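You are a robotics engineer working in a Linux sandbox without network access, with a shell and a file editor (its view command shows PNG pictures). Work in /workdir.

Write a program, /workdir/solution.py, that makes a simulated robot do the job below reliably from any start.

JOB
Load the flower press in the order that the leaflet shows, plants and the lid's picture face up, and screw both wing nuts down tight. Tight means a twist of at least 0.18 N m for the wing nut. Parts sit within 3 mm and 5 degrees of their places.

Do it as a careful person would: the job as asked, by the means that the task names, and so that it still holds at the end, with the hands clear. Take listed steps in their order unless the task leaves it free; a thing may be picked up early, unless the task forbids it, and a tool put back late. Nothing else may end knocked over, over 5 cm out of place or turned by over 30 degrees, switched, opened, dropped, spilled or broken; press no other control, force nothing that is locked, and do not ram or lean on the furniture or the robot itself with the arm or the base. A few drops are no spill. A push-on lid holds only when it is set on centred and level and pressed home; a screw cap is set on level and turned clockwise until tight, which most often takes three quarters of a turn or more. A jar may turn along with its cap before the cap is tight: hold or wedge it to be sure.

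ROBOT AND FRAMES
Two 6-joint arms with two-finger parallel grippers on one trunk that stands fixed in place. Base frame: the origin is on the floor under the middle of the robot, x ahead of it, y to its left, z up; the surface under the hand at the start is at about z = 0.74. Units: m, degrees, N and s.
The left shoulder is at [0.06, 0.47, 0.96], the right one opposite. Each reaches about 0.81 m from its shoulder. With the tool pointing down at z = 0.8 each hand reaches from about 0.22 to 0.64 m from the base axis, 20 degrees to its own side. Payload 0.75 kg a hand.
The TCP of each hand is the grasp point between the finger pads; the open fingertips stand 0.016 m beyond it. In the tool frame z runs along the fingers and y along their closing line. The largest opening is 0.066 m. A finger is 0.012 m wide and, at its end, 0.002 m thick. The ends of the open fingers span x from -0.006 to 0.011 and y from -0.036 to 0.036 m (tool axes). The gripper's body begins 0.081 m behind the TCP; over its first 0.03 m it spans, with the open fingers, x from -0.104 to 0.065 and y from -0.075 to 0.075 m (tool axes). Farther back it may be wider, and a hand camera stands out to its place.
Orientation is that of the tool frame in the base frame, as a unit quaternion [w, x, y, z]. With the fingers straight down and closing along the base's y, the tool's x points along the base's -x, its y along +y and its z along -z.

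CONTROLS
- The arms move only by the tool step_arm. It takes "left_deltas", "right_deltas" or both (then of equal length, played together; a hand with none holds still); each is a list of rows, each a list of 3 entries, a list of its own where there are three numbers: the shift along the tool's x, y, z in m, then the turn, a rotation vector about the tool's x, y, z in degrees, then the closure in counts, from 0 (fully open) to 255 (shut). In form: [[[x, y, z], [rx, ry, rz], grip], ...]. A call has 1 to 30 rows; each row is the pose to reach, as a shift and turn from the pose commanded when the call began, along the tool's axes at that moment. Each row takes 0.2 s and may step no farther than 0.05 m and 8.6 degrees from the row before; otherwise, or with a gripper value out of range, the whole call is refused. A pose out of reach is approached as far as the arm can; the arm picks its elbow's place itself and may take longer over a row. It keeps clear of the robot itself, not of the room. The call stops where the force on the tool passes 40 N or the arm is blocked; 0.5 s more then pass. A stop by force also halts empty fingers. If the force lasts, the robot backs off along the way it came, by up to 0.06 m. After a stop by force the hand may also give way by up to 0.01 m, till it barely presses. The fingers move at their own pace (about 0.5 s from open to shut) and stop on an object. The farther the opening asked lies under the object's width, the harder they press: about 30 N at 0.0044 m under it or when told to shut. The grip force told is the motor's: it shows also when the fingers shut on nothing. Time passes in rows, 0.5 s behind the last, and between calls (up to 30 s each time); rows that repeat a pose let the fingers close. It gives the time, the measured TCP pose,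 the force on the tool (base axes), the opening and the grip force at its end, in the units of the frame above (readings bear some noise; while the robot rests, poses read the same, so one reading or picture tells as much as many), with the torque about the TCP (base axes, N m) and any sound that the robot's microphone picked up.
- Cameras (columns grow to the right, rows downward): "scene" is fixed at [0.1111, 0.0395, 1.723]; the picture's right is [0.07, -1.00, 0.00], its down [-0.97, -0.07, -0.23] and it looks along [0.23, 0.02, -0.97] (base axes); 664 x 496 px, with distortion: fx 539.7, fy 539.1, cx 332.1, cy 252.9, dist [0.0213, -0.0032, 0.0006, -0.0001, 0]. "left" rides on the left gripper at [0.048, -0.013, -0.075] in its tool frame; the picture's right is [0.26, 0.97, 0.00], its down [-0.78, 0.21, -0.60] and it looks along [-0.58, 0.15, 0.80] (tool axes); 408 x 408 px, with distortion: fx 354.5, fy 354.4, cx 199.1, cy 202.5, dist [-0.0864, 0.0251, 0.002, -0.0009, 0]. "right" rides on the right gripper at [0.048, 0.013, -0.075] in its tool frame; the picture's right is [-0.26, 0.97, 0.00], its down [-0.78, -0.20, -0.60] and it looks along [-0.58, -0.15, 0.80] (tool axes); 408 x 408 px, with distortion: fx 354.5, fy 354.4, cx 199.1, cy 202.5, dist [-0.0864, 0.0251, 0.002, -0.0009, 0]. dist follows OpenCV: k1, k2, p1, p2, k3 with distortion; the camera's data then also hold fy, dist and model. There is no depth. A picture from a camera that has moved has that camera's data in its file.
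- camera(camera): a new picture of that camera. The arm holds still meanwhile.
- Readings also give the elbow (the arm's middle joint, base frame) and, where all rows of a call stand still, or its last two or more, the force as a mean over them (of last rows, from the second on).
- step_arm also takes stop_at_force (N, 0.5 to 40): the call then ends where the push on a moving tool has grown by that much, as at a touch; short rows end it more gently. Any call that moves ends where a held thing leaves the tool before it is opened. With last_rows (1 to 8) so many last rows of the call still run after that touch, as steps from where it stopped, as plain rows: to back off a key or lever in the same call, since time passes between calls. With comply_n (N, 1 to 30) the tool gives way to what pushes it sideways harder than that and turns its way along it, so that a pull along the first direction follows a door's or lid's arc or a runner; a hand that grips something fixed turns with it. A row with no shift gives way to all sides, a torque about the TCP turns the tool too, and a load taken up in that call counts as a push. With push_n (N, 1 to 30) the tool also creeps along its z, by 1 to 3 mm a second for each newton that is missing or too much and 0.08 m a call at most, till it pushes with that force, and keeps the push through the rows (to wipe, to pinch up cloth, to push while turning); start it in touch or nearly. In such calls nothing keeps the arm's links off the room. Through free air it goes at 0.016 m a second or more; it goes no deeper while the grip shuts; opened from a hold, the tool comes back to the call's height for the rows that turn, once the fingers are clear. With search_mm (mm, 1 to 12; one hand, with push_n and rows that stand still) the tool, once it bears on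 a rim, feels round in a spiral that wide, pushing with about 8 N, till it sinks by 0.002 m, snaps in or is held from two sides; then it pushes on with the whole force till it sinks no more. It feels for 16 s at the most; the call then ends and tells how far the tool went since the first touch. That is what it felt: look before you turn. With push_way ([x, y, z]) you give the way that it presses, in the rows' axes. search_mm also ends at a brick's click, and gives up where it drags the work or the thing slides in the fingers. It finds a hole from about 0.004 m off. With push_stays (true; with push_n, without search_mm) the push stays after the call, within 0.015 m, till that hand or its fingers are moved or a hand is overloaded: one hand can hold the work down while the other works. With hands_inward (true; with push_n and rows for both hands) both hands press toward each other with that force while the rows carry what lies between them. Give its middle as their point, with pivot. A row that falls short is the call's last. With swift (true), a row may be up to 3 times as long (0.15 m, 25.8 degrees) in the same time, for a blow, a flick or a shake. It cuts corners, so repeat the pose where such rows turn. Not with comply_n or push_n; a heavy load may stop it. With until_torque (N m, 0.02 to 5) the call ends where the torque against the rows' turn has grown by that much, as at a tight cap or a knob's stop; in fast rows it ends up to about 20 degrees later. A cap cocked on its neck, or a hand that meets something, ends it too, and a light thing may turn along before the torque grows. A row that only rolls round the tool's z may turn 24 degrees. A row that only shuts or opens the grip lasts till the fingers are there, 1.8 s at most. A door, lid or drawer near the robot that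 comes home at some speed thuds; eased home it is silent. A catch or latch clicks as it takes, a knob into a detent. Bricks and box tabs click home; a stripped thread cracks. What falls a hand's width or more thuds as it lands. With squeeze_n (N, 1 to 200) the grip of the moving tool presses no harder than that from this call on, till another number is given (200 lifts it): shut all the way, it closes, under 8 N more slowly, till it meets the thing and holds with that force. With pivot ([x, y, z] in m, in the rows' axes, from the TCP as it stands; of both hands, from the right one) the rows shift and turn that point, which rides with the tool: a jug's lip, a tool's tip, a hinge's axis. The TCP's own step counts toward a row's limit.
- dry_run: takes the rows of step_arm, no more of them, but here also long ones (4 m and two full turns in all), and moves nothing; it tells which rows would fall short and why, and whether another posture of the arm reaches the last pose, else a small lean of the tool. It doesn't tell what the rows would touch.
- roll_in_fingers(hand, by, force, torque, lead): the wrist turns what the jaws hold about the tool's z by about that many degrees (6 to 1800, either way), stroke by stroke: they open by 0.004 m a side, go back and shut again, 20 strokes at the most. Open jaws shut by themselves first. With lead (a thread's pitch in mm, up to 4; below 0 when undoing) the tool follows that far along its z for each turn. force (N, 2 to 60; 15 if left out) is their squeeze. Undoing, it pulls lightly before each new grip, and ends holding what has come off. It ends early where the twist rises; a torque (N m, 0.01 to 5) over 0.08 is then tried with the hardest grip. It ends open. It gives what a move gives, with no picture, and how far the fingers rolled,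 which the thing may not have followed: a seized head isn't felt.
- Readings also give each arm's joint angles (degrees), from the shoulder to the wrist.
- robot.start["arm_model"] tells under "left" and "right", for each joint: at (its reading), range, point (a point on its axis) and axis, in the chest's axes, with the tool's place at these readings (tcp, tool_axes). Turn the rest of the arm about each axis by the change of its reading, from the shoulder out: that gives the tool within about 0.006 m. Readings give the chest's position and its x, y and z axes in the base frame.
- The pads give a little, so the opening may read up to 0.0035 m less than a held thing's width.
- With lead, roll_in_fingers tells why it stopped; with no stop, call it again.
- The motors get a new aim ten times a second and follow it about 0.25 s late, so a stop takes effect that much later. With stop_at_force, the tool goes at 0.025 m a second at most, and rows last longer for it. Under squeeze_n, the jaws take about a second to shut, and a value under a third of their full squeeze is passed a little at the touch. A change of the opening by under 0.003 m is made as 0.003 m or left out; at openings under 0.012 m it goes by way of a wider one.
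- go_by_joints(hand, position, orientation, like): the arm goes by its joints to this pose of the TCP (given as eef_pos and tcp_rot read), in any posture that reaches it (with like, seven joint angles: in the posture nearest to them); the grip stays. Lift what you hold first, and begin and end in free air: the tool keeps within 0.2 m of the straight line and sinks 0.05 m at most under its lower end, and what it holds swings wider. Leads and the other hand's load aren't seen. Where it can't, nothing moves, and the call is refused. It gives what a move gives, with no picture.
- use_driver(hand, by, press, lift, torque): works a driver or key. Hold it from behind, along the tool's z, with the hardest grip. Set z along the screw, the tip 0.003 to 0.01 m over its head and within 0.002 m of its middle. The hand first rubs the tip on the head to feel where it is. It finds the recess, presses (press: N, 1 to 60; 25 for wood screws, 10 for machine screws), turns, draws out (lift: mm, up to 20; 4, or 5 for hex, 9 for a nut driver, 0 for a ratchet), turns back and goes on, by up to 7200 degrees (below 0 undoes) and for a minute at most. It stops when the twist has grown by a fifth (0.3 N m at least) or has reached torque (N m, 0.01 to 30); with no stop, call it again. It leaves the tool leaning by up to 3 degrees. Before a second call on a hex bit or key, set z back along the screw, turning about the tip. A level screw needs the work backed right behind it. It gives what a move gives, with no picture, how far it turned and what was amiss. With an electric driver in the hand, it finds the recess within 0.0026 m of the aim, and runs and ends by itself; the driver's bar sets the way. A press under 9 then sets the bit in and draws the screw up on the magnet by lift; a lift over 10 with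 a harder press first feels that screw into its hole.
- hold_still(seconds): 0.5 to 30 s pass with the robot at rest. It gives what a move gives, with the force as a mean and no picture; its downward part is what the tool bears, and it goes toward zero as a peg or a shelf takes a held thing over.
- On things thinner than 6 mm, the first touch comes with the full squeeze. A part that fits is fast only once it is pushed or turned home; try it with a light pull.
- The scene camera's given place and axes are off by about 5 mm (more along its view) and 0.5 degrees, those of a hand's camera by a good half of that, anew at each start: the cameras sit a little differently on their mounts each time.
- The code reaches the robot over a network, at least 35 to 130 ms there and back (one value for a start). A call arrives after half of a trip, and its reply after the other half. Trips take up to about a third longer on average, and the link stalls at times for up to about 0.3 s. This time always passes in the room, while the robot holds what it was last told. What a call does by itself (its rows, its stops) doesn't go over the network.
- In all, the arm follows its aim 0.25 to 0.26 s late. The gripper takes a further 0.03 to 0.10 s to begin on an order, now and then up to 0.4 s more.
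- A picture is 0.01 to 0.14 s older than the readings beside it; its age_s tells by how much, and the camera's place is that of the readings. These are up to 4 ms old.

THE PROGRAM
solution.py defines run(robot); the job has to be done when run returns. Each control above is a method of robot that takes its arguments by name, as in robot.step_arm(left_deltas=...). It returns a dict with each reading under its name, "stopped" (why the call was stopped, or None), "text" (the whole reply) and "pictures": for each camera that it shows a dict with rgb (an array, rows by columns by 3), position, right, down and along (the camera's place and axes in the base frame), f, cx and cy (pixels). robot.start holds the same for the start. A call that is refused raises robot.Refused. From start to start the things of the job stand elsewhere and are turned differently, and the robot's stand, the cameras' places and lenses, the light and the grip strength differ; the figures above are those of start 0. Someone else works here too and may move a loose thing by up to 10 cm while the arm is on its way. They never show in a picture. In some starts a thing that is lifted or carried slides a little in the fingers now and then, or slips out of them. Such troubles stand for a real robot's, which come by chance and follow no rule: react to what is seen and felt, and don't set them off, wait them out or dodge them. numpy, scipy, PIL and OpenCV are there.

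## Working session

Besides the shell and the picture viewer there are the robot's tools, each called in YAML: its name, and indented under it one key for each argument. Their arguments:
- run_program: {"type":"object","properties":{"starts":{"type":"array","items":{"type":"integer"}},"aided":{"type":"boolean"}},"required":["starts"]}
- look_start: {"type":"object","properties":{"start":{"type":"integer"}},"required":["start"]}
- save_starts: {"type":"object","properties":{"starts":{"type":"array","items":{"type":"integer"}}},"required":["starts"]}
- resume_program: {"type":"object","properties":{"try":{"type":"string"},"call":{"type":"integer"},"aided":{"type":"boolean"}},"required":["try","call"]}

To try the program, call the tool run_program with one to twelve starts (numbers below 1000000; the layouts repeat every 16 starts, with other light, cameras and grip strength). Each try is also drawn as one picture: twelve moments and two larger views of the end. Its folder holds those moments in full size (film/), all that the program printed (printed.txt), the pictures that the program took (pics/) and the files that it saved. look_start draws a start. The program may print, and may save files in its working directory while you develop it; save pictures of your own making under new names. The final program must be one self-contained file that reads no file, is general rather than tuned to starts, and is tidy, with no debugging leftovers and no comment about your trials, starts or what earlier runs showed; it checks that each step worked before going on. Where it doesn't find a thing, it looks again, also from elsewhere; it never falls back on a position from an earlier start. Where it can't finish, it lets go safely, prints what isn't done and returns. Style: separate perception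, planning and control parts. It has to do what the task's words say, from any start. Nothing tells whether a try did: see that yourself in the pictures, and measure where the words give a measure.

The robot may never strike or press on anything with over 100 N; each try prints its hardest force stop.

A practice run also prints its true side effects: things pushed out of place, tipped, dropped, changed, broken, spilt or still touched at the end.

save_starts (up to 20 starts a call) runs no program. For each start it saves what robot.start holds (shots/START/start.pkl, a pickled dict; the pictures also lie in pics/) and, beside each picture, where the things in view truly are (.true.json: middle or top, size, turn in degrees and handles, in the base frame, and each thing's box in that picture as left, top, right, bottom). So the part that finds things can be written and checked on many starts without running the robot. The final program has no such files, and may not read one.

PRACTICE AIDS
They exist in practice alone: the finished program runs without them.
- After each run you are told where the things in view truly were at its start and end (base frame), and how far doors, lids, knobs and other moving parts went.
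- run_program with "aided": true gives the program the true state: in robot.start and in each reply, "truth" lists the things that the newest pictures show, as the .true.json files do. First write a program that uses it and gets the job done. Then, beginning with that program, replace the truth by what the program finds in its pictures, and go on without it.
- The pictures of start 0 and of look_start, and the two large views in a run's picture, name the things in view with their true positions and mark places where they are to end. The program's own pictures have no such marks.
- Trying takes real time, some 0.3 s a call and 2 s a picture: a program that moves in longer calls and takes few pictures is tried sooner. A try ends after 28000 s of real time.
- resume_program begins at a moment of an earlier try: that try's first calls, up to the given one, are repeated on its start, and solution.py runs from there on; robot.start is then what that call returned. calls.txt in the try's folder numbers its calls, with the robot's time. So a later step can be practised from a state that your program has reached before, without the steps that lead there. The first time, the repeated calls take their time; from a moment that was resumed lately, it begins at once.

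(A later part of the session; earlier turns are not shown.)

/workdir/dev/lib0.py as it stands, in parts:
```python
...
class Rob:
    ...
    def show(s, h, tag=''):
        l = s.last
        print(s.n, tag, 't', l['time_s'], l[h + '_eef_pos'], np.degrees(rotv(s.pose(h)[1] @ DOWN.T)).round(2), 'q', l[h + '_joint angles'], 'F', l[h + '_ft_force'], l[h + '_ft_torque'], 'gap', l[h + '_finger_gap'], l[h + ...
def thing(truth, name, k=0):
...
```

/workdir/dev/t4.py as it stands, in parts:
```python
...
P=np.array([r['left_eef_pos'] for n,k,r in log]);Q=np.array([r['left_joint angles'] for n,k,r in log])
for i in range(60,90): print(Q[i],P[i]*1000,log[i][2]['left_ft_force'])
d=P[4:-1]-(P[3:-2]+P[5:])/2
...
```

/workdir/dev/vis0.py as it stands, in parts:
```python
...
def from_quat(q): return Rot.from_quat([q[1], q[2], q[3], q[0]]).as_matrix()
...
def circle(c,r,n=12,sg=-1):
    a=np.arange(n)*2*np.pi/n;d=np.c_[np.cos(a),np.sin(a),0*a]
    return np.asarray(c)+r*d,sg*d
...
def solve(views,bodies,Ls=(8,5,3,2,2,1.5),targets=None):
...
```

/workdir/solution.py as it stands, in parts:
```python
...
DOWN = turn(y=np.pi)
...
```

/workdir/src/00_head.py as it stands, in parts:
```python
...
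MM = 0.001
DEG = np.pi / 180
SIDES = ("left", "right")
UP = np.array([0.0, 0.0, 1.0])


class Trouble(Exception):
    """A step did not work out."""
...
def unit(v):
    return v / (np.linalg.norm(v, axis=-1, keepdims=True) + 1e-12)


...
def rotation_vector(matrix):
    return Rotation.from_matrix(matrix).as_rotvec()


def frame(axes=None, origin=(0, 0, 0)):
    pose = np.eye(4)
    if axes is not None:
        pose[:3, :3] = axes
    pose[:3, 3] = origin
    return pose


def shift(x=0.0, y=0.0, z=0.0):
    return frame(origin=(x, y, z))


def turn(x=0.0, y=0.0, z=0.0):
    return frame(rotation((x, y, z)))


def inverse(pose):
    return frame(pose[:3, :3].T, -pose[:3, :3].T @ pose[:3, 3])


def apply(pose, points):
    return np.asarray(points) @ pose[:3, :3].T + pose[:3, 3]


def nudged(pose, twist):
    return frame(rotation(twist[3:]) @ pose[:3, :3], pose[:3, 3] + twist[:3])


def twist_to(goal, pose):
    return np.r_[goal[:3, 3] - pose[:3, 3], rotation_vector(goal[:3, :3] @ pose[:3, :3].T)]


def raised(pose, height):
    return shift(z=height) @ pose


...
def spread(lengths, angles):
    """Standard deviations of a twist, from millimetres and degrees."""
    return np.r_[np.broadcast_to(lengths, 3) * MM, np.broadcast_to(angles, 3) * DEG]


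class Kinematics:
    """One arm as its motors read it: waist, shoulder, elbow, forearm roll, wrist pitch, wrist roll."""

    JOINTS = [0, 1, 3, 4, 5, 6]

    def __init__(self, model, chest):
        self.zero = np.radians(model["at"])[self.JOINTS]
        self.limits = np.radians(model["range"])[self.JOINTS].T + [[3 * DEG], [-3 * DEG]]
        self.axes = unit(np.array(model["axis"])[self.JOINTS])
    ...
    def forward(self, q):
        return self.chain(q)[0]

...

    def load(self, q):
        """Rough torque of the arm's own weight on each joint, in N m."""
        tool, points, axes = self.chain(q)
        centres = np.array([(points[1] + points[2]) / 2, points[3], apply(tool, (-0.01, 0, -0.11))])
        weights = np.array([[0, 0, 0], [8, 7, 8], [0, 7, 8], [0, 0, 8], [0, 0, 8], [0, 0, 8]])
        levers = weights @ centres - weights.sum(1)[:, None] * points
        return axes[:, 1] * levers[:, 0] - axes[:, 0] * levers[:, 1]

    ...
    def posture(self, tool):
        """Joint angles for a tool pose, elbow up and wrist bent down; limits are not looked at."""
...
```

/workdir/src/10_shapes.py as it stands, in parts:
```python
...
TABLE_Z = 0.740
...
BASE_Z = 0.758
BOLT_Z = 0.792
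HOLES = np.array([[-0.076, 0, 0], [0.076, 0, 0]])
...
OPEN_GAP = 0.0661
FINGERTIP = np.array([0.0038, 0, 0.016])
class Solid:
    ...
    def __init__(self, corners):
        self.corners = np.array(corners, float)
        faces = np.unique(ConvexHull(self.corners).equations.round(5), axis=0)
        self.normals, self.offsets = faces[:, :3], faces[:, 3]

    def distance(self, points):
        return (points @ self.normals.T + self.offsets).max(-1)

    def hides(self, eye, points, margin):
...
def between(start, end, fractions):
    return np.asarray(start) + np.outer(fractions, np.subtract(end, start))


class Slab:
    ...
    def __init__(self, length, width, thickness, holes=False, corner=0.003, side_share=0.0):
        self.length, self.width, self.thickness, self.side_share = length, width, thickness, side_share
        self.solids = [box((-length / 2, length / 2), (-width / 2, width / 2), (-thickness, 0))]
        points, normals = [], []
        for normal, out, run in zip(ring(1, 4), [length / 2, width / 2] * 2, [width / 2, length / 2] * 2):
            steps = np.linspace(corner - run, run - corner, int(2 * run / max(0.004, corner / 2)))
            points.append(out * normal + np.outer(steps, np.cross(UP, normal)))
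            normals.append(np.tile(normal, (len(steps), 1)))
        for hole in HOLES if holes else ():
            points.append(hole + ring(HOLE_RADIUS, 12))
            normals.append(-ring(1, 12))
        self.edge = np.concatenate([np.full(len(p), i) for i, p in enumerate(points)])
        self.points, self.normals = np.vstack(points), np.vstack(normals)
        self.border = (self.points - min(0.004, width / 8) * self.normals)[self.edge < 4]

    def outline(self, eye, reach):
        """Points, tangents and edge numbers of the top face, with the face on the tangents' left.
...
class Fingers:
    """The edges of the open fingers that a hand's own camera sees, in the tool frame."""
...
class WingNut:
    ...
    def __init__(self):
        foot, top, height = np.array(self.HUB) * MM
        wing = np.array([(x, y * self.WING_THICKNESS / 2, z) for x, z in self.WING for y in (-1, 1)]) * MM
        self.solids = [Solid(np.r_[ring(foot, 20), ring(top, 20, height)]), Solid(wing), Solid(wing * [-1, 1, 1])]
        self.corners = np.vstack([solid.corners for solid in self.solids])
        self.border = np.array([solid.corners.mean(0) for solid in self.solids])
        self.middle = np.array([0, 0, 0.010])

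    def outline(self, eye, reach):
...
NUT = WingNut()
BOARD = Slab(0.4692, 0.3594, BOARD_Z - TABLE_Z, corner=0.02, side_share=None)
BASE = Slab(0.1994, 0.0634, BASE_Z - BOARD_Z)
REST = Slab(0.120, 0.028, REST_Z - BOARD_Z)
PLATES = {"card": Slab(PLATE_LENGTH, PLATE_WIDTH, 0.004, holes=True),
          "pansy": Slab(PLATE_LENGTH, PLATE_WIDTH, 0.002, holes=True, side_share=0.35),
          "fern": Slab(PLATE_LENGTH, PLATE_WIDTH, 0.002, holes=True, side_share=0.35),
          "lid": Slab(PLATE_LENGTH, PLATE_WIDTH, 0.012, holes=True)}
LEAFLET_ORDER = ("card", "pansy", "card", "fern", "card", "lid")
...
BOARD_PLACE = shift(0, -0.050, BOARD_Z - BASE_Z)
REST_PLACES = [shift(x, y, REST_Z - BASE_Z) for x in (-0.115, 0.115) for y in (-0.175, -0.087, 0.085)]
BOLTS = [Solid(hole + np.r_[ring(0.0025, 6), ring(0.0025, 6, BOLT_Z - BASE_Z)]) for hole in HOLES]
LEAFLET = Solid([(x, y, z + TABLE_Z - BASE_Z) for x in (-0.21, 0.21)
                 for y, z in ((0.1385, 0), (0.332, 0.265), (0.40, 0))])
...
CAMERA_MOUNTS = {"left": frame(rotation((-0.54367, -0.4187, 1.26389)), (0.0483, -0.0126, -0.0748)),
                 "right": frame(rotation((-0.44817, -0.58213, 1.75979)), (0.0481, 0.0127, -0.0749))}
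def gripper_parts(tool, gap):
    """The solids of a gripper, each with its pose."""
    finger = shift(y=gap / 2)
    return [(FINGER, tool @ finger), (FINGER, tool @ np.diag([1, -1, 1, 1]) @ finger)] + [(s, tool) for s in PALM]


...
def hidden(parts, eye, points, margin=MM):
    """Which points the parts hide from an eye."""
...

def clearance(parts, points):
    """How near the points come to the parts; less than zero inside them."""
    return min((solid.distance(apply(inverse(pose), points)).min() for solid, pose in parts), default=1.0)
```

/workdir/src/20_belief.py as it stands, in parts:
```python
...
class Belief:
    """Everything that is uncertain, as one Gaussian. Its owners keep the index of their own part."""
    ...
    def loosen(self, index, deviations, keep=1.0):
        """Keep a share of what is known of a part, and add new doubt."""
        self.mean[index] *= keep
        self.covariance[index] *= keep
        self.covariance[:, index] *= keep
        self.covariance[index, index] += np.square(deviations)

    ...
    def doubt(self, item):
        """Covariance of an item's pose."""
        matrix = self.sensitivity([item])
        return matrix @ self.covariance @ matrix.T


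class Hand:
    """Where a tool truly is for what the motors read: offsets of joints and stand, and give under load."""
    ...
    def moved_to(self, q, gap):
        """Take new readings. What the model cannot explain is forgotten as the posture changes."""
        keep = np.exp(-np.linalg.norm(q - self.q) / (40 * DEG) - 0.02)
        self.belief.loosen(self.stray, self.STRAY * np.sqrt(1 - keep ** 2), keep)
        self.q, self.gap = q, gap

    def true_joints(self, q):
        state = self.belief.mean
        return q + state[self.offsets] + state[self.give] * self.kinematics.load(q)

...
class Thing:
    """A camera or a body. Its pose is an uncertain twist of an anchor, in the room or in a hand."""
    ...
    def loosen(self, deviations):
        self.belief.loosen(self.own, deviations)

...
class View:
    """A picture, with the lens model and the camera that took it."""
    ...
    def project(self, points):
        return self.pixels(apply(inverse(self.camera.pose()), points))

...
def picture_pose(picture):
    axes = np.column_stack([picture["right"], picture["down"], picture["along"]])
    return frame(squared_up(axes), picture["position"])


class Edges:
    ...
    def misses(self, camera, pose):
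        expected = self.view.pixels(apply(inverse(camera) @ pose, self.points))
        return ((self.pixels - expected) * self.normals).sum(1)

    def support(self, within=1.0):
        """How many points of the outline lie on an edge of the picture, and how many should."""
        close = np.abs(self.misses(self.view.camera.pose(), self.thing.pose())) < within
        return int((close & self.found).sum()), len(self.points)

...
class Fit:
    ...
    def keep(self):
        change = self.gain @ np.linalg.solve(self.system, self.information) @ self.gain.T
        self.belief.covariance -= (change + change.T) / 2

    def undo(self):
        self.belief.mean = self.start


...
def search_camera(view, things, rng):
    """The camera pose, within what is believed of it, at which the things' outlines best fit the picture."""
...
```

```bash
cd /workdir; cat dev/env.py dev/p1.py dev/ctl0.py dev/collect.py
```

```text
import glob,pickle,sys,time,os
import numpy as np
for f in sorted(glob.glob('/workdir/src/*.py')): exec(compile(open(f).read(),f,'exec'))
np.set_printoptions(precision=2,suppress=True,linewidth=220)
KIND={'corrugated card':'card','pansy blotter':'pansy','fern blotter':'fern','flower press lid':'lid'}
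def things_of(t): return t['things'] if isinstance(t,dict) else t
def data(s): return pickle.load(open(glob.glob(f'/workdir/runs/011_start{s}/data.pkl')[0],'rb'))
STARTS=[0,1,2,4,5,6,8,9,13,14,15,40]
def draw(view,fit=None,sc=2,box=None):
    im=cv2.resize((255*(view.image[:,:,::-1]/255)**.75).astype(np.uint8),None,fx=sc,fy=sc,interpolation=cv2.INTER_CUBIC)
    for e in (fit.edges if fit else []):
        if not len(e.points): continue
        u=view.project(apply(e.thing.pose(),e.points));ok=e.found&(abs(e.misses(view.camera.pose(),e.thing.pose()))<1)
        for q,o in zip(u,ok): cv2.circle(im,tuple(np.round(((q+.5)*sc-.5)*16).astype(int)),14,(255,255,0) if o else (255,0,255),-1,cv2.LINE_AA,4)
    return im
def sheet(ims,cols,out='/workdir/view/m.png'):
    H=max(i.shape[0] for i in ims);W=max(i.shape[1] for i in ims);M=np.zeros(((len(ims)+cols-1)//cols*H,cols*W,3),np.uint8)
    for k,i in enumerate(ims): M[k//cols*H:k//cols*H+i.shape[0],k%cols*W:k%cols*W+i.shape[1]]=i
    cv2.imwrite(out,M)
def md(t): return t/spread(1,1)
from env import *
def process(s,show=None):
    st,L=data(s);B=Belief();rng=np.random.default_rng(0)
    th=things_of(L[0]['truth']);b=[t for t in th if t['name']=='flower press base'][0]
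    F=shift(*b['centre'][:2],BASE_Z)@turn(z=-np.pi/2)
    T=[Thing(B,F,shape=BASE,kind='base'),Thing(B,F@BOARD_PLACE,shape=BOARD,kind='board')]+[Thing(B,F@p,shape=REST,kind='rest') for p in REST_PLACES]
    for t in th:
        if t['name'] in KIND:
            k=KIND[t['name']];P=shift(*t['centre'][:2],t['centre'][2]+PLATES[k].thickness/2)@turn(z=t['yaw']*DEG)
            T.append(Thing(B,P,spread((1,1,.3),(.2,.2,1)) if t['tilt']==0 else spread(2,8),shape=PLATES[k],kind=k));T[-1].tilt=t['tilt']
    H={};C={'scene':Thing(B,picture_pose(L[0]['pic']),spread(8,.6))}
    for h in SIDES:
        kin=Kinematics(st['arm_model'][h],np.array(st['chest position']));H[h]=Hand(B,kin,L[0]['q'][h])
        C[h]=Thing(B,CAMERA_MOUNTS[h],spread((2.2,1.6,4),.3));v=View(st['pictures'][h],C[h])
        f=Fit(v,[Thing(B,np.eye(4),shape=Fingers(h,st[h+'_finger_gap']))],lambda:[],(25,15,8,4,3,2,2));f.keep();C[h].holder=H[h]
        print(s,h,'fingers',f.share(),md(B.mean[C[h].own]),md(np.sqrt(np.diag(B.covariance))[C[h].own]))
    scr=lambda:[(t,p) for t in T if t.kind!='board' for p in t.parts()]+[(None,p) for h in H.values() for p in h.parts()]
    ims=[];V=[]
    for l in L:
        for h in SIDES: H[h].moved_to(l['q'][h],l['gap'][h])
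        v=View(l['pic'],C[l['cam']]);t0=time.time();use=[t for t in T if getattr(t,'tilt',0)==0]
        if l['tag']=='park': continue
        before=v.camera.pose();sd=md(np.sqrt(np.diag(B.doubt(v.camera))))
        g=search_camera(v,[t for t in use if t.kind!='rest'],rng) if sd[3:].max()>.5 else None
        f=Fit(v,use,scr,guess=g);sh=f.share()
        r=np.concatenate([e.misses(v.camera.pose(),e.thing.pose())[e.found] for e in f.edges if len(e.points)]+[[0]])
        print('  ',l['cam'],l['tag'],'%.2f %d'%sh,'res %.2f'%np.median(abs(r)),'moved',md(twist_to(v.camera.pose(),before)),'sd',sd,'%.1fs'%(time.time()-t0))
        if show: ims.append(draw(v,f,show))
        if sh[0]>.4: f.keep()
        else: f.undo()
        V.append((l,v.camera.pose(),sh,[(t.kind,t.pose()) for t in T]))
    for h in SIDES: print('   ',h,B.mean[H[h].offsets]/DEG,B.mean[H[h].give]/DEG,md(B.mean[H[h].stand]),md(B.mean[C[h].own]))
    pickle.dump(V,open(f'/tmp/V{s}.pkl','wb'))
    return ims
if __name__=='__main__':
    for s in sys.argv[1:]: ims=process(int(s),1.2)
    sheet(ims[1:13],4)
class Arm:
    def __init__(self, robot, side):
        self.robot, self.side = robot, side
        self.kin = Kinematics(robot.start["arm_model"][side], np.array(robot.start["chest position"]))
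        self.grip = 0
        self.read(robot.start)
        self.command = self.q.copy()
        self.band = np.array([0.25, 0.7, 0.4, 0.15, 0.15, 0.15]) * DEG
        self.softness = np.array([0, -0.12, -0.2, 0, 0, 0]) * DEG
        self.bias = np.zeros(6)
        self.way = np.zeros(6)
    def read(self, reply):
        w, x, y, z = reply[self.side + "_tcp_rot"]
        tool = frame(Rotation.from_quat([x, y, z, w]).as_matrix(), reply[self.side + "_eef_pos"])
        q = np.radians(reply[self.side + "_joint angles"])[Kinematics.JOINTS]
        weight = 1 / spread(0.05, 0.05)
        jacobian = self.kin.jacobian(q) * weight[:, None]
        miss = twist_to(tool, self.kin.forward(q)) * weight
        self.q = q + np.linalg.solve(jacobian.T @ jacobian + np.eye(6) / (0.05 * DEG) ** 2, jacobian.T @ miss)
        self.reply = reply
    def send(self, commands, **options):
        back = inverse(self.kin.forward(self.command))
        steps = [back @ self.kin.forward(q) for q in commands]
        rows = [[s[:3, 3].tolist(), np.degrees(rotation_vector(s[:3, :3])).tolist(), self.grip] for s in steps]
        self.read(self.robot.step_arm(**{self.side + "_deltas": rows}, **options))
        self.command = commands[-1].copy()
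    def follow(self, path, hold=1):
        way = self.way.copy(); before = self.q; commands = []
        for q in path:
            way = np.clip(way + (q - before) / (0.04 * DEG), -1, 1)
            commands.append(q + self.softness * self.kin.load(q) + self.bias + self.band * way)
            before = q
        commands += [commands[-1]] * hold
        for i in range(0, len(commands), 22):
            self.send(commands[i:i + 22])
        self.bias = self.command - self.q - self.softness * self.kin.load(self.q) - self.band * way
        self.way = way
    def go(self, q, rows=None, hold=1):
        d = twist_to(self.kin.forward(q), self.kin.forward(self.q))
        n = rows or int(2 + 1.6 * max(np.linalg.norm(d[:3]) / 0.03, np.linalg.norm(q - self.q) / (6 * DEG)))
        t = np.arange(1, n + 1) / n; t = t * t * (3 - 2 * t)
        self.follow([self.q + (q - self.q) * s for s in t], hold)
DOWN = turn(y=np.pi)
import pickle
np.set_printoptions(precision=2, suppress=True, linewidth=220)
def run(robot):
    a = Arm(robot, 'left'); k = a.kin; rng = np.random.default_rng(0); L = []
    w,x,y,z = Rotation.from_matrix(k.forward(a.q)[:3,:3]).as_quat()[[3,0,1,2]]
    print('ik check', (k.posture(k.forward(a.q)) - a.q) / DEG)
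    for i in range(10):
        T = shift(rng.uniform(.42, .52), rng.uniform(.08, .2), .86) @ turn(x=-rng.uniform(0, .5)) @ turn(z=-np.pi/2) @ DOWN
        if k.comfortable(T) is None: continue
        for tag, G, rows in [('far', T, None), ('s', T, 1), ('s', T, 1), ('s', T, 1), ('down', raised(T, -.012), 5), ('s', raised(T, -.012), 1), ('s', raised(T, -.012), 1), ('down', raised(T, -.017), 4), ('hold', None, 1), ('hold', None, 1), ('side', shift(.001,-.001,-.017)@T, 2), ('s', shift(.001,-.001,-.017)@T, 1), ('down', shift(.001,-.001,-.022)@T, 4), ('up', shift(.001,-.001,-.0)@T, 4)]:
            q0 = a.q.copy()
            if G is None: a.send([a.command]); G = last
            else: a.go(k.posture(G), rows)
            last = G
            e = twist_to(k.forward(a.q), G); q = k.posture(G)
            L.append((tag, q0, q, a.q.copy(), a.command.copy(), k.load(q), e))
            print('%5s' % tag, e[:3] / MM, e[3:] / DEG, 'want', (q - q0) / DEG, 'err', (a.q - q) / DEG, 'off', (a.command - a.q) / DEG)
        print('load', k.load(q), 'bias', a.bias / DEG)
    pickle.dump(L, open('L.pkl', 'wb'))
class Arm:
    def __init__(self, robot, side):
        self.robot, self.side = robot, side
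        self.kin = Kinematics(robot.start["arm_model"][side], np.array(robot.start["chest position"]))
        self.grip = 0
        self.read(robot.start)
        self.command = self.q.copy()
        self.band = np.array([0.25, 0.7, 0.4, 0.15, 0.15, 0.15]) * DEG
        self.softness = np.array([0, -0.12, -0.2, 0, 0, 0]) * DEG
        self.bias = np.zeros(6)
        self.way = np.zeros(6)
    def read(self, reply):
        w, x, y, z = reply[self.side + "_tcp_rot"]
        tool = frame(Rotation.from_quat([x, y, z, w]).as_matrix(), reply[self.side + "_eef_pos"])
        q = np.radians(reply[self.side + "_joint angles"])[Kinematics.JOINTS]
        weight = 1 / spread(0.05, 0.05)
        jacobian = self.kin.jacobian(q) * weight[:, None]
        miss = twist_to(tool, self.kin.forward(q)) * weight
        self.q = q + np.linalg.solve(jacobian.T @ jacobian + np.eye(6) / (0.05 * DEG) ** 2, jacobian.T @ miss)
        self.reply = reply
    def send(self, commands, **options):
        back = inverse(self.kin.forward(self.command))
        steps = [back @ self.kin.forward(q) for q in commands]
        rows = [[s[:3, 3].tolist(), np.degrees(rotation_vector(s[:3, :3])).tolist(), self.grip] for s in steps]
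        self.read(self.robot.step_arm(**{self.side + "_deltas": rows}, **options))
        self.command = commands[-1].copy()
    def follow(self, path, hold=1):
        way = self.way.copy(); before = self.q; commands = []
        for q in path:
            way = np.clip(way + (q - before) / (0.04 * DEG), -1, 1)
            commands.append(q + self.softness * self.kin.load(q) + self.bias + self.band * way)
            before = q
        commands += [commands[-1]] * hold
        for i in range(0, len(commands), 22):
            self.send(commands[i:i + 22])
        self.bias = self.command - self.q - self.softness * self.kin.load(self.q) - self.band * way
        self.way = way
    def go(self, q, rows=None, hold=1):
        d = twist_to(self.kin.forward(q), self.kin.forward(self.q))
        n = rows or int(2 + 1.6 * max(np.linalg.norm(d[:3]) / 0.03, np.linalg.norm(q - self.q) / (6 * DEG)))
        t = np.arange(1, n + 1) / n; t = t * t * (3 - 2 * t)
        self.follow([self.q + (q - self.q) * s for s in t], hold)
DOWN = turn(y=np.pi)
import pickle
np.set_printoptions(precision=2, suppress=True, linewidth=220)

def look_pose(h, target, az, el, dist):
    R = (turn(z=az*DEG) @ turn(y=-((90 - el) - 30)*DEG) @ DOWN)[:3,:3]
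    d = rotation([0,0,az*DEG]) @ np.array([np.cos(np.radians(el)), 0, -np.sin(np.radians(el))])
    cam = np.asarray(target) - dist * d
    return frame(R, cam - R @ np.array([0.048, -0.013 if h == 'left' else 0.013, -0.075]))
def run(robot):
    A = {s: Arm(robot, s) for s in SIDES}; L = []; truth = {}
    def cam(c, tag):
        r = robot.camera(camera=c)
        L.append(dict(tag=tag, cam=c, pic=r['pictures'][c], truth=r.get('truth'), q={s: A[s].q.copy() for s in SIDES}, gap={s: A[s].reply[s+'_finger_gap'] for s in SIDES}))
        return r.get('truth')
    def go(s, T):
        q = A[s].kin.comfortable(T)
        if q is None: return False
        A[s].go(q, hold=2); return True
    side = robot.start['pictures']['scene']['position'][1] > .6
    park = {'left': shift(.05,.22,1.0) @ turn(z=-np.pi/2) @ DOWN if side else shift(.22,.47,.98) @ DOWN, 'right': shift(.22,-.47,.98) @ DOWN}
    for s in SIDES: go(s, park[s])
    th = cam('scene', 'scene'); th = th['things'] if isinstance(th, dict) else th
    get = lambda n: [t for t in th if t['name'] == n]
    b = np.array(get('flower press base')[0]['centre'])
    for s, sg in (('left', 1), ('right', -1)):
        cam(s, 'park')
        go(s, look_pose(s, b + [-.06, 0, -.02], -45*sg, 58, .42)) and cam(s, 'over')
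        go(s, look_pose(s, b, -45*sg, 45, .28)) and cam(s, 'observe')
        p = b + [-.087, .115*sg, 0]
        for z in (.87, .82): go(s, shift(p[0], p[1], z) @ turn(z=-sg*np.pi/2) @ DOWN) and cam(s, 'hover')
        go(s, shift(p[0], p[1], .88) @ turn(z=-sg*np.pi/2) @ DOWN)
        for t in get('wing nut'):
            if (t['centre'][1] - b[1]) * sg > 0:
                for az, el, d in ((-20*sg, 60, .2), (-70*sg, 55, .18), (0, 50, .15), (-100*sg, 60, .16), (-45*sg, 40, .17)):
                    go(s, look_pose(s, t['centre'], az, el, d)) and cam(s, 'nut')
        go(s, shift(.35, .3*sg, .98) @ DOWN); go(s, park[s])
    pickle.dump((robot.start, L), open('data.pkl', 'wb'))
```

View /workdir/start0/pics/000_scene.png

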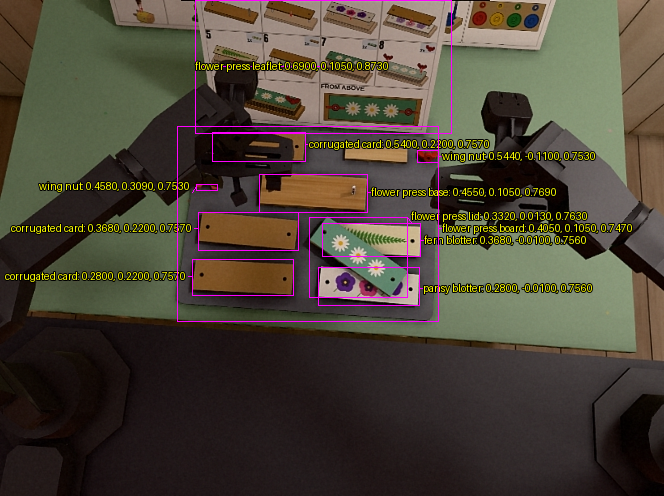

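```bash
cd /workdir; ls shots/0 shots/0/pics; python3 -c "
import json
d=json.load(open('shots/0/pics/000_scene.true.json'))
print(json.dumps(d)[:3000])"; ls pics | head -30
```

```text
shots/0:
pics
start.pkl

shots/0/pics:
000_left.json
000_left.png
000_left.true.json
000_right.json
000_right.png
000_right.true.json
000_scene.json
000_scene.png
000_scene.true.json
{"time_s": 0.0, "things": [{"name": "flower press base", "centre": [0.455, 0.105, 0.769], "size": [0.2, 0.064, 0.046], "yaw": -90.0, "tilt": 0, "foot_top_z": [0.746, 0.792], "box": [259, 174, 367, 212]}, {"name": "corrugated card", "centre": [0.28, 0.22, 0.757], "size": [0.18, 0.056, 0.004], "yaw": -89.0, "tilt": 0, "foot_top_z": [0.755, 0.759], "box": [192, 259, 293, 295]}, {"name": "pansy blotter", "centre": [0.28, -0.01, 0.756], "size": [0.18, 0.056, 0.002], "yaw": -91.0, "tilt": 0, "foot_top_z": [0.755, 0.757], "box": [318, 267, 419, 305]}, {"name": "corrugated card", "centre": [0.368, 0.22, 0.757], "size": [0.18, 0.056, 0.004], "yaw": -91.0, "tilt": 0, "foot_top_z": [0.755, 0.759], "box": [198, 212, 298, 250]}, {"name": "fern blotter", "centre": [0.368, -0.01, 0.756], "size": [0.18, 0.056, 0.002], "yaw": -89.0, "tilt": 0, "foot_top_z": [0.755, 0.757], "box": [322, 223, 420, 256]}, {"name": "corrugated card", "centre": [0.54, 0.22, 0.757], "size": [0.18, 0.056, 0.004], "yaw": -88.0, "tilt": 0, "foot_top_z": [0.755, 0.759], "box": [212, 132, 305, 161]}, {"name": "flower press lid", "centre": [0.332, 0.013, 0.763], "size": [0.18, 0.056, 0.012], "yaw": 58.0, "tilt": 0, "foot_top_z": [0.757, 0.769], "box": [309, 217, 407, 297]}, {"name": "wing nut", "centre": [0.458, 0.309, 0.753], "size": [0.04, 0.016, 0.021], "yaw": -91.0, "tilt": 96, "foot_top_z": [0.74, 0.766], "box": [196, 184, 217, 190]}, {"name": "wing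 nut", "centre": [0.544, -0.11, 0.753], "size": [0.04, 0.016, 0.021], "yaw": 91.0, "tilt": 118, "foot_top_z": [0.741, 0.765], "box": [417, 150, 438, 162]}, {"name": "flower press board", "centre": [0.405, 0.105, 0.747], "size": [0.47, 0.36, 0.015], "yaw": -90.0, "tilt": 0, "foot_top_z": [0.74, 0.755], "box": [177, 126, 438, 321]}, {"name": "flower press leaflet", "centre": [0.69, 0.105, 0.873], "size": [0.42, 0.193, 0.265], "yaw": -90.0, "tilt": 0, "foot_top_z": [0.74, 1.005], "box": [195, 0, 451, 133]}]}
```

```bash
cd /workdir; python3 - <<'EOF'
import re
p='src/00_head.py';s=open(p).read()
s=s.replace('''    def load(self, q):''','''    def refined(self, q, tool):
        """Joint angles that agree both with rounded angles and with a rounded tool pose."""
        weight = 1 / spread(0.05, 0.05)
        jacobian = self.jacobian(q) * weight[:, None]
        miss = twist_to(tool, self.forward(q)) * weight
        return q + np.linalg.solve(jacobian.T @ jacobian + np.eye(6) / (0.05 * DEG) ** 2, jacobian.T @ miss)

    def read(self, reply, side):
        w, x, y, z = reply[side + "_tcp_rot"]
        tool = frame(Rotation.from_quat([x, y, z, w]).as_matrix(), reply[side + "_eef_pos"])
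        return self.refined(np.radians(reply[side + "_joint angles"])[self.JOINTS], tool)

    def load(self, q):''')
s=s.replace('''class Kinematics:''','''DOWN = turn(y=np.pi)


class Kinematics:''')
s=s.replace('''UP = np.array([0.0, 0.0, 1.0])
''','''OTHER = {"left": "right", "right": "left"}
UP = np.array([0.0, 0.0, 1.0])
''')
open(p,'w').write(s)
p='src/10_shapes.py';s=open(p).read()
s=s.replace('''        self.normals, self.offsets = faces[:, :3], faces[:, 3]
''','''        self.normals, self.offsets = faces[:, :3], faces[:, 3]
        start, end = np.transpose(list(itertools.combinations(self.corners, 2)), (1, 0, 2))
        long = np.linalg.norm(end - start, axis=1) > 0.04
        self.skin = np.vstack([self.corners] + [(start + share * (end - start))[long] for share in (0.25, 0.5, 0.75)])
''')
s=s.replace('''def clearance(parts, points):''','''def skin(parts):
    """Points spread over the parts."""
    return np.vstack([apply(pose, solid.skin) for solid, pose in parts])


def clearance(parts, points):''')
open(p,'w').write(s)
EOF
cat > src/40_scene.py <<'EOF'


# ======================================================================================================
# Perception III: the scene as a whole
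# ======================================================================================================

class Scene:
    """The robot's hands and cameras, the kit and the loose things, all in one belief."""

    def __init__(self, start):
        self.belief, self.rng = Belief(), np.random.default_rng(0)
        self.hands = {}
        self.cameras = {"scene": Thing(self.belief, picture_pose(start["pictures"]["scene"]), spread(8, 0.6))}
        for side in SIDES:
            kinematics = Kinematics(start["arm_model"][side], np.array(start["chest position"]))
            self.hands[side] = Hand(self.belief, kinematics, kinematics.read(start, side))
            self.cameras[side] = self._hand_camera(side, start)
        self.kit, self.base, self.fixtures, self.loose = None, None, [], []

    def _hand_camera(self, side, start):
        """A hand's camera, placed in the tool frame by where it sees its own fingers."""
        camera = Thing(self.belief, CAMERA_MOUNTS[side], spread((2.2, 1.6, 4), 0.3))
        fingers = Thing(self.belief, np.eye(4), shape=Fingers(side, start[side + "_finger_gap"]))
        fit = Fit(View(start["pictures"][side], camera), [fingers], list, (25, 15, 8, 4, 3, 2, 2))
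        fit.keep() if fit.share()[0] > 0.4 else fit.undo()
        camera.holder = self.hands[side]
        return camera

    def set_kit(self, pose):
        self.kit = pose
        self.base = Thing(self.belief, pose, spread((1, 1, 0.05), (0.02, 0.02, 0.3)), shape=BASE, kind="base")
        self.fixtures = [self.base, Thing(self.belief, pose @ BOARD_PLACE, shape=BOARD, kind="board")]
        self.fixtures += [Thing(self.belief, pose @ place, shape=REST, kind="rest") for place in REST_PLACES]

    def add(self, kind, pose, deviations):
        thing = Thing(self.belief, pose, deviations, shape=PLATES.get(kind, NUT), kind=kind)
        self.loose.append(thing)
        return thing

    def held(self, side):
        return [thing for thing in self.loose if thing.holder is self.hands[side]]

    def screens(self):
        """Everything that can hide something, with its owner."""
        parts = [(thing, part) for thing in self.fixtures + self.loose if thing.kind != "board" for part in thing.parts()]
        return parts + [(None, part) for hand in self.hands.values() for part in hand.parts()]

    def register(self, view, without=()):
        """Correct the belief by a picture. Gives the fit, or None where the picture agrees too little with it."""
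        things = [thing for thing in self.fixtures + self.loose if thing not in without]
        landmarks = [thing for thing in things if thing.kind not in ("rest", "nut") and not thing.holder]
        vague = np.sqrt(np.diag(self.belief.doubt(view.camera))[3:].max()) > 0.5 * DEG
        for search in [True] if vague else [False, True]:
            guess = search_camera(view, landmarks, self.rng) if search else None
            fit = Fit(view, things, self.screens, guess=guess)
            share, count = fit.share()
            if share > 0.45 and count > 25:
                fit.keep()
                return fit
            fit.undo()
        return None
EOF
cat > src/50_plan.py <<'EOF'


# ======================================================================================================
# Planning I: room to move, ways through it and places to look from
# ======================================================================================================

class Room:
    """What one arm has to keep clear of, as things stand. The other arm may be given a planned posture."""

    def __init__(self, scene, side, ignore=(), other_q=None, other_arm=True):
        self.scene, self.side, self.hand = scene, side, scene.hands[side]
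        self.load = [(solid, thing.local()) for thing in scene.held(side) for solid in thing.shape.solids]
        other = scene.hands[OTHER[side]]
        self.other = other.parts(other_q) if other_arm else []
        self.other += [(solid, other.pose(other_q) @ thing.local())
                       for thing in scene.held(OTHER[side]) for solid in thing.shape.solids if other_arm]
        self.other_skin = skin(self.other) if other_arm else np.array([[0, 0, 9.0]])
        things = [thing for thing in scene.fixtures + scene.loose if not thing.holder and thing not in ignore]
        self.points = [np.array([[0, 0, 9.0]])]
        self.points += [apply(thing.pose(), thing.shape.rim) for thing in things if thing.kind != "board"]
        self.solids = [part for thing in things for part in thing.parts()]
        if scene.kit is not None:
            self.points.append(skin([(bolt, scene.base.pose()) for bolt in BOLTS]))
        self.points = np.vstack(self.points)

    def near_work(self, parts):
        """The gap between some parts and the table with what lies on it."""
        corners = np.vstack([apply(pose, solid.corners) for solid, pose in parts])
        return min(corners[:, 2].min() - TABLE_Z, clearance(self.solids, corners), clearance(parts, self.points))

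    def near_rest(self, parts):
        """The room that is left beyond a safe distance from the leaflet and the other arm."""
        points = skin(parts)
        gap = min(clearance(parts, self.other_skin), clearance(self.other, points)) - 0.02
        return gap if self.scene.kit is None else min(gap, clearance([(LEAFLET, self.scene.kit)], points) - 0.005)

    def gap(self, q):
        tool = self.hand.pose(q)
        parts = self.hand.parts(q) + [(solid, tool @ pose) for solid, pose in self.load]
        return min(self.near_work(parts), self.near_rest(parts))

    def straight(self, start, end):
        """The least gap on the way between two postures, along which all joints turn evenly."""
        count = int(np.abs(end - start).max() / (4 * DEG)) + 3
        return min(self.gap(q) for q in between(start, end, np.linspace(0, 1, count)[1:]))

    def route(self, goal, margin=0.02):
        """Postures to pass on the way to a goal, the goal included."""
        start, kinematics = self.hand.q, self.hand.kinematics
        margin = min(margin, self.gap(start) - MM, self.gap(goal) - MM)
        if self.straight(start, goal) > margin:
            return [goal]
        for attempt in range(60):
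            stops = []
            for q in (start, goal):
                tool = self.hand.pose(q)
                inward = unit((kinematics.shoulder - tool[:3, 3]) * [1, 1, 0])
                size = 0.05 + 0.004 * attempt
                away = size * (UP * self.scene.rng.uniform(0.4, 1) + inward * self.scene.rng.uniform(0.1, 1))
                stops.append(self.hand.posture(frame(origin=away + self.scene.rng.normal(0, size / 5, 3)) @ tool))
            if all(q is not None for q in stops):
                way = [start] + stops + [goal]
                if all(self.straight(a, b) > margin for a, b in zip(way, way[1:])):
                    return way[1:]
        raise Trouble("no free way for the %s arm" % self.side)


def camera_poses(target, distances, elevations):
    """Poses of an upright or rolled camera that looks at a target."""
    for distance, elevation, azimuth, roll in itertools.product(distances, elevations, range(-160, 161, 20),
                                                                (0, -45, 45)):
        yield (frame(origin=target) @ turn(z=azimuth * DEG) @ turn(y=(90 + elevation) * DEG)
               @ turn(z=(roll - 90) * DEG) @ shift(z=-distance))


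def viewpoint(room, points, distances, elevations, liking=None):
    """A posture from which the hand's camera sees as many of the points as it can."""
    hand, mount = room.hand, room.scene.cameras[room.side].local()
    options = []
    for camera in camera_poses(points.mean(0), distances, elevations):
        tool = camera @ inverse(mount)
        q = hand.posture(tool, margin=1.0)
        if q is not None:
            local = apply(inverse(camera), points)
            seen = np.all(np.abs(local[:, :2]) < 0.54 * local[:, 2:], 1)
            seen &= ~hidden(room.other + gripper_parts(tool, hand.gap)[:2], camera[:3, 3], points, 3 * MM)
            cost = np.linalg.norm(camera[:3, 3] - points.mean(0)) + 0.03 * np.linalg.norm(q - hand.q)
            options.append((seen.mean() - cost + (liking(camera) if liking else 0), q))
    for _, q in sorted(options, key=lambda option: -option[0]):
        if room.gap(q) > 0.025:
            return q
    return None
EOF
cat > src/70_control.py <<'EOF'


# ======================================================================================================
# Control: moving soft arms, and taking pictures
# ======================================================================================================

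class Arm:
    """Drives one arm so that its readings come to wanted values, in spite of sag and friction."""

    FRICTION = np.array([0.25, 0.7, 0.4, 0.15, 0.15, 0.15]) * DEG
    SAG = np.array([0, -0.146, -0.18, 0, 0, 0]) * DEG  # for each N m of load
    ROWS = 24

    def __init__(self, rig, side):
        self.rig, self.side, self.hand = rig, side, rig.scene.hands[side]
        self.kinematics = self.hand.kinematics
        self.closure, self.bias, self.way = 0, np.zeros(6), np.zeros(6)
        self.command = self.kinematics.forward(self.hand.q)

    def _lead(self, q, way):
        return self.SAG * self.kinematics.load(q) + self.FRICTION * way + self.bias

    def send(self, poses, **options):
        """One call through these commanded poses. Tells why it stopped early, if it did."""
        steps = [inverse(self.command) @ pose for pose in poses]
        rows = [[step[:3, 3].round(6).tolist(), np.degrees(rotation_vector(step[:3, :3])).round(4).tolist(),
                 self.closure] for step in steps]
        reply = self.rig.call("step_arm", **{self.side + "_deltas": rows}, **options)
        self.command = poses[-1]
        if reply["stopped"]:
            self.command = self.kinematics.forward(self.hand.q + self._lead(self.hand.q, self.way))
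        return reply["stopped"]

    def play(self, poses, **options):
        """Go through commanded poses, with steps put in where they lie far apart, and come to rest."""
        rows, before = [], self.command
        for pose in poses:
            step = twist_to(pose, before)
            count = int(max(np.linalg.norm(step[:3]) / 0.045, np.linalg.norm(step[3:]) / (8 * DEG))) + 1
            rows += [nudged(before, step * i / count) for i in range(1, count + 1)]
            before = pose
        rows.append(before)
        for first in range(0, len(rows), self.ROWS):
            stopped = self.send(rows[first:first + self.ROWS], **options)
            if stopped:
                raise Trouble("the %s arm was stopped: %s" % (self.side, stopped))

    def follow(self, path):
        """Go through postures, and learn from where the arm comes to rest."""
        poses, before = [], self.hand.q
        for q in path:
            self.way = np.clip(self.way + (q - before) / (0.04 * DEG), -1, 1)
            poses.append(self.kinematics.forward(q + self._lead(q, self.way)))
            before = q
        self.play(poses)
        self.bias += 0.5 * np.clip(before - self.hand.q, -3 * DEG, 3 * DEG)

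    def sweep(self, stops):
        """Go to postures in turn, with all joints turning evenly."""
        path, start = [], self.hand.q
        for end in stops:
            length = np.linalg.norm(self.kinematics.forward(end)[:3, 3] - self.kinematics.forward(start)[:3, 3])
            path += list(between(start, end, eased(2 + max(length / 0.025, np.linalg.norm(end - start) / (5 * DEG)))))
            start = end
        self.follow(path)

    def travel(self, goal):
        self.sweep(Room(self.rig.scene, self.side).route(goal))

    def move(self, tool, pace=0.008):
        """Take the tool straight to a true pose, by about pace metres a row."""
        start = self.hand.pose()
        step = twist_to(tool, start)
        count = 1 + max(np.linalg.norm(step[:3]) / pace, np.linalg.norm(step[3:]) / (4 * DEG))
        path = [self.hand.posture(nudged(start, step * share), margin=-1.0) for share in eased(count)]
        if any(q is None for q in path):
            raise Trouble("the %s arm cannot reach" % self.side)
        self.follow(path)

    def as_commanded(self, twist):
        """The change of the command that truly moves the tool by this twist."""
        turned = self.kinematics.forward(self.hand.q)[:3, :3] @ self.hand.pose()[:3, :3].T
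        q = self.hand.q
        true = self.kinematics.jacobian(self.hand.true_joints(q))
        return self.kinematics.jacobian(q) @ np.linalg.solve(true, twist)

    def slide(self, offset, pace=0.004, **options):
        """Shift the command without turning it, which disturbs the arm least."""
        step = np.r_[self.as_commanded(np.r_[offset, 0, 0, 0])[:3], 0, 0, 0]
        self.play([nudged(self.command, step * share) for share in eased(1 + np.linalg.norm(offset) / pace)], **options)

    def set_gap(self, gap, squeeze=200):
        """Open or shut the fingers; with a gap of 0 they hold what they meet with this force."""
        self.closure = int(np.clip(round((OPEN_GAP - gap) / (0.2615 * MM)), 0, 255))
        self.send([self.command] * 3, squeeze_n=squeeze)


def eased(count):
    """Shares of a way, for about that many rows that start and end gently."""
    shares = np.arange(1, int(count) + 1) / int(count)
    return shares * shares * (3 - 2 * shares)


class Rig:
    """The robot: passes calls on and keeps the scene's hands in step with the readings."""

    def __init__(self, robot):
        self.robot, self.scene, self.reply = robot, Scene(robot.start), robot.start
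        self.arms = {side: Arm(self, side) for side in SIDES}

    def call(self, name, **arguments):
        try:
            self.reply = getattr(self.robot, name)(**arguments)
        except self.robot.Refused as refusal:
            raise Trouble("%s was refused: %s" % (name, refusal))
        for side, hand in self.scene.hands.items():
            hand.moved_to(hand.kinematics.read(self.reply, side), self.reply[side + "_finger_gap"])
        return self.reply

    def view(self, name):
        return View(self.robot.camera(camera=name)["pictures"][name], self.scene.cameras[name])

    def look(self, name, **options):
        return self.scene.register(self.view(name), **options)
EOF
python3 - <<'EOF'
p='/workdir/src/10_shapes.py';s=open(p).read()
s=s.replace('''        self.border = (self.points - min(0.004, width / 8) * self.normals)[self.edge < 4]
''','''        self.border = (self.points - min(0.004, width / 8) * self.normals)[self.edge < 4]
        self.rim = np.vstack([self.points[self.edge < 4][::2], self.solids[0].corners])
''')
s=s.replace('''        self.middle = np.array([0, 0, 0.010])
''','''        self.rim, self.middle = self.corners, np.array([0, 0, 0.010])
''')
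open(p,'w').write(s)
p='/workdir/src/70_control.py';s=open(p).read()
s=s.replace('''        turned = self.kinematics.forward(self.hand.q)[:3, :3] @ self.hand.pose()[:3, :3].T
''','')
open(p,'w').write(s)
EOF
cat > dev/build.sh <<'EOF'
#!/bin/bash
# usage: build.sh [extra dev files...]
cd /workdir; cat src/*.py "$@" > solution.py; python3 -c "import ast;ast.parse(open('/workdir/solution.py').read())" && wc -l solution.py
EOF
chmod +x dev/build.sh
cat > dev/dbg.py <<'EOF'


# ---------------- debugging aids
import pickle, time
np.set_printoptions(precision=2, suppress=True, linewidth=200)
KIND={'corrugated card':'card','pansy blotter':'pansy','fern blotter':'fern','flower press lid':'lid'}
def md(t): return t/spread(1,1)
DBG=dict(n=0,truth=None,calls=0,save=True)
def draw(view,fit=None,sc=2):
    im=cv2.resize((255*(view.image[:,:,::-1]/255)**.75).astype(np.uint8),None,fx=sc,fy=sc,interpolation=cv2.INTER_CUBIC)
    for e in (fit.edges if fit else []):
        if not len(e.points): continue
        u=view.project(apply(e.thing.pose(),e.points));ok=e.found&(abs(e.misses(view.camera.pose(),e.thing.pose()))<1)
        for q,o in zip(u,ok): cv2.circle(im,tuple(np.round(((q+.5)*sc-.5)*16).astype(int)),14,(255,255,0) if o else (255,0,255),-1,cv2.LINE_AA,4)
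    return im
def _view(self,name):
    r=self.robot.camera(camera=name);DBG['calls']+=1;t=r.get('truth');DBG['truth']=t['things'] if isinstance(t,dict) else t
    v=View(r['pictures'][name],self.scene.cameras[name]);v.name=name;DBG['n']+=1;v.n=DBG['n'];return v
Rig.view=_view
_call=Rig.call
def call(self,name,**a):
    DBG['calls']+=1;return _call(self,name,**a)
Rig.call=call
_reg=Scene.register
def reg(self,view,*a,**k):
    f=_reg(self,view,*a,**k)
    print('   pic',view.n,view.name,'call',DBG['calls'],'FAILED' if f is None else '%.2f %d | '%f.share()+' '.join('%s %d/%d'%(t.kind,*c) for t,c in f.support.items() if c[1]>5 and t.kind not in('rest','board')))
    if DBG['save']: cv2.imwrite('v%03d_%s.jpg'%(view.n,view.name),draw(view,f,1.5))
    return f
Scene.register=reg
def truth(name): return [t for t in DBG['truth'] if KIND.get(t['name'],t['name'])==name]
def tshow(*names):
    for n in names:
        for t in truth(n): print('   TRUE',n,np.array(t['centre'])*1000,t['yaw'],t['tilt'],t['foot_top_z'])
def true_init(rig):
    sc=rig.scene;v=rig.view('scene');b=truth('flower press base')[0]
    sc.set_kit(shift(*b['centre'][:2],BASE_Z)@turn(z=-np.pi/2))
    for k in PLATES:
        for t in truth(k):
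            sc.add(k,shift(*t['centre'][:2],t['centre'][2]+PLATES[k].thickness/2)@turn(z=t['yaw']*DEG),spread((1,1,.3),(.2,.2,1)) if t['tilt']==0 else spread(2,8))
    return v
EOF
cat > dev/x1.py <<'EOF'

def park(rig, s):
    h=rig.scene.hands[s]; rig.arms[s].travel(h.posture(shift(.22,.47 if s=='left' else -.47,.98)@DOWN))
def calibrate(rig):
    sc=rig.scene
    for s in SIDES: park(rig,s)
    sc.register(true_init(rig))
    pts=apply(sc.kit@BOARD_PLACE,BOARD.points[::4]*.7)
    for s in SIDES:
        rig.arms[s].travel(viewpoint(Room(sc,s),pts,(.42,),(55,))); rig.look(s)
        rig.arms[s].travel(viewpoint(Room(sc,s),apply(sc.kit,BASE.points),(.28,),(50,))); rig.look(s)
        park(rig,s)
def plate_grips(plate_shape):
    for tilt in (0,8,-8,16,-16,24,-24,32,-32):
        for off in (0,.015,-.015):
            for flip in (0,np.pi):
                depth=plate_shape.thickness/2+.005
                yield abs(tilt)+abs(off)*500, shift(off,0,-depth)@turn(y=tilt*DEG)@turn(z=flip)@DOWN@frame(origin=-FINGERTIP)
def take(rig,s,p,goal,squeeze):
    sc=rig.scene;a=rig.arms[s];h=a.hand
    opts=[]
    for c,g in plate_grips(p.shape):
        qs=[h.posture(raised(P@g,z),1.) for P in (p.pose(),goal) for z in (0,.06)]
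        if all(q is not None for q in qs): opts.append((c+abs(qs[0][5])*3,g))
    c,g=min(opts,key=lambda o:o[0]);print('grip cost',c)
    a.travel(h.posture(raised(p.pose()@g,.06))); p.loosen(spread((2,2,.3),(.2,.2,1))); rig.look(s)
    a.move(raised(p.pose()@g,.025)); rig.look(s)
    a.move(p.pose()@g,.004); print('grasp err',md(twist_to(h.pose(),p.pose()@g))); rig.look(s); print('grasp err',md(twist_to(h.pose(),p.pose()@g)))
    a.set_gap(0,squeeze); print('gap',h.gap,rig.reply[s+'_grasp_force'])
    L=inverse(h.pose())@p.pose(); L[1,3]=0; p.put(h.pose()@L,spread((1.5,1,1.5),(2,2,2)),h)
    rig.look(s); a.move(raised(h.pose(),.06)); p.loosen(spread(.7,1)); rig.look(s); print('in hand',md(twist_to(p.local(),inverse(g))),h.gap); tshow(p.kind) if p.kind!='card' else 0
def run(robot):
    rig=Rig(robot);sc=rig.scene;calibrate(rig);top=0
    todo=list(sc.loose)
    for kind,sq in zip(LEAFLET_ORDER,(4,4,10,10,25,20)):
        p=min([t for t in todo if t.kind==kind],key=lambda t:t.pose()[0,3]);todo.remove(p)
        goal=lambda z: sc.base.pose()@shift(z=z+p.shape.thickness)
        s='left' if p.pose()[1,3]+sc.kit[1,3]>0 else 'right';o=OTHER[s];a=rig.arms[s];h=a.hand
        print('=====',kind,s,sq); park(rig,o)
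        take(rig,s,p,goal(0),sq)
        hover=lambda dz: goal(BOLT_Z-BASE_Z+dz)@inverse(p.local())
        a.travel(h.posture(hover(.02)))
        rig.arms[o].travel(viewpoint(Room(sc,o),apply(goal(.03),np.r_[p.shape.points,BASE.points-[0,0,.03]]),(.24,.3),(40,55)))
        rig.look(o);rig.look(s)
        lead=np.array([.005,.005,.014])
        a.move(frame(origin=lead)@hover(.004));a.slide(-lead)
        def err(): return (apply(inverse(sc.base.pose())@p.pose(),HOLES)-HOLES-[0,0,BOLT_Z-BASE_Z+p.shape.thickness])/MM
        for it in range(3):
            rig.look(o);rig.look(s);print('  seen',err().ravel())
            if it and abs(err()[:,:2]).max()<.4: break
            for k in range(5):
                e=a.as_commanded(twist_to(hover(.004),h.pose()))
                a.play([frame(origin=lead*f)@nudged(a.command,e*f) for f in (.3,.7,1)]);a.slide(-lead);print('    ilc',err().ravel())
                if abs(err()[:,:2]).max()<.3: break
        a.slide(np.array([0,0,-.004]),.002);print('    down',err().ravel())
        a.slide(np.array([0,0,-.006]),.002);print('    down',err().ravel(),rig.reply[s+'_ft_force'])
        p.loosen(spread(1,2));rig.look(o);rig.look(s);print('  seen',err().ravel())
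        dz=(top+.007-(BOLT_Z-BASE_Z))-err()[:,2].mean()*MM
        if dz<0: a.slide(np.array([0,0,dz]),.003)
        print('    down',err().ravel(),rig.reply[s+'_ft_force'])
        a.set_gap(OPEN_GAP); p.put(goal(top),spread((.7,.7,.3),(.2,.2,.5))); top+=p.shape.thickness
        a.move(raised(h.pose(),.06)); rig.look(o); tshow(kind,'flower press base')
    for s in SIDES: park(rig,s)
EOF
dev/build.sh dev/dbg.py dev/x1.py
```

```text
1212 solution.py
```

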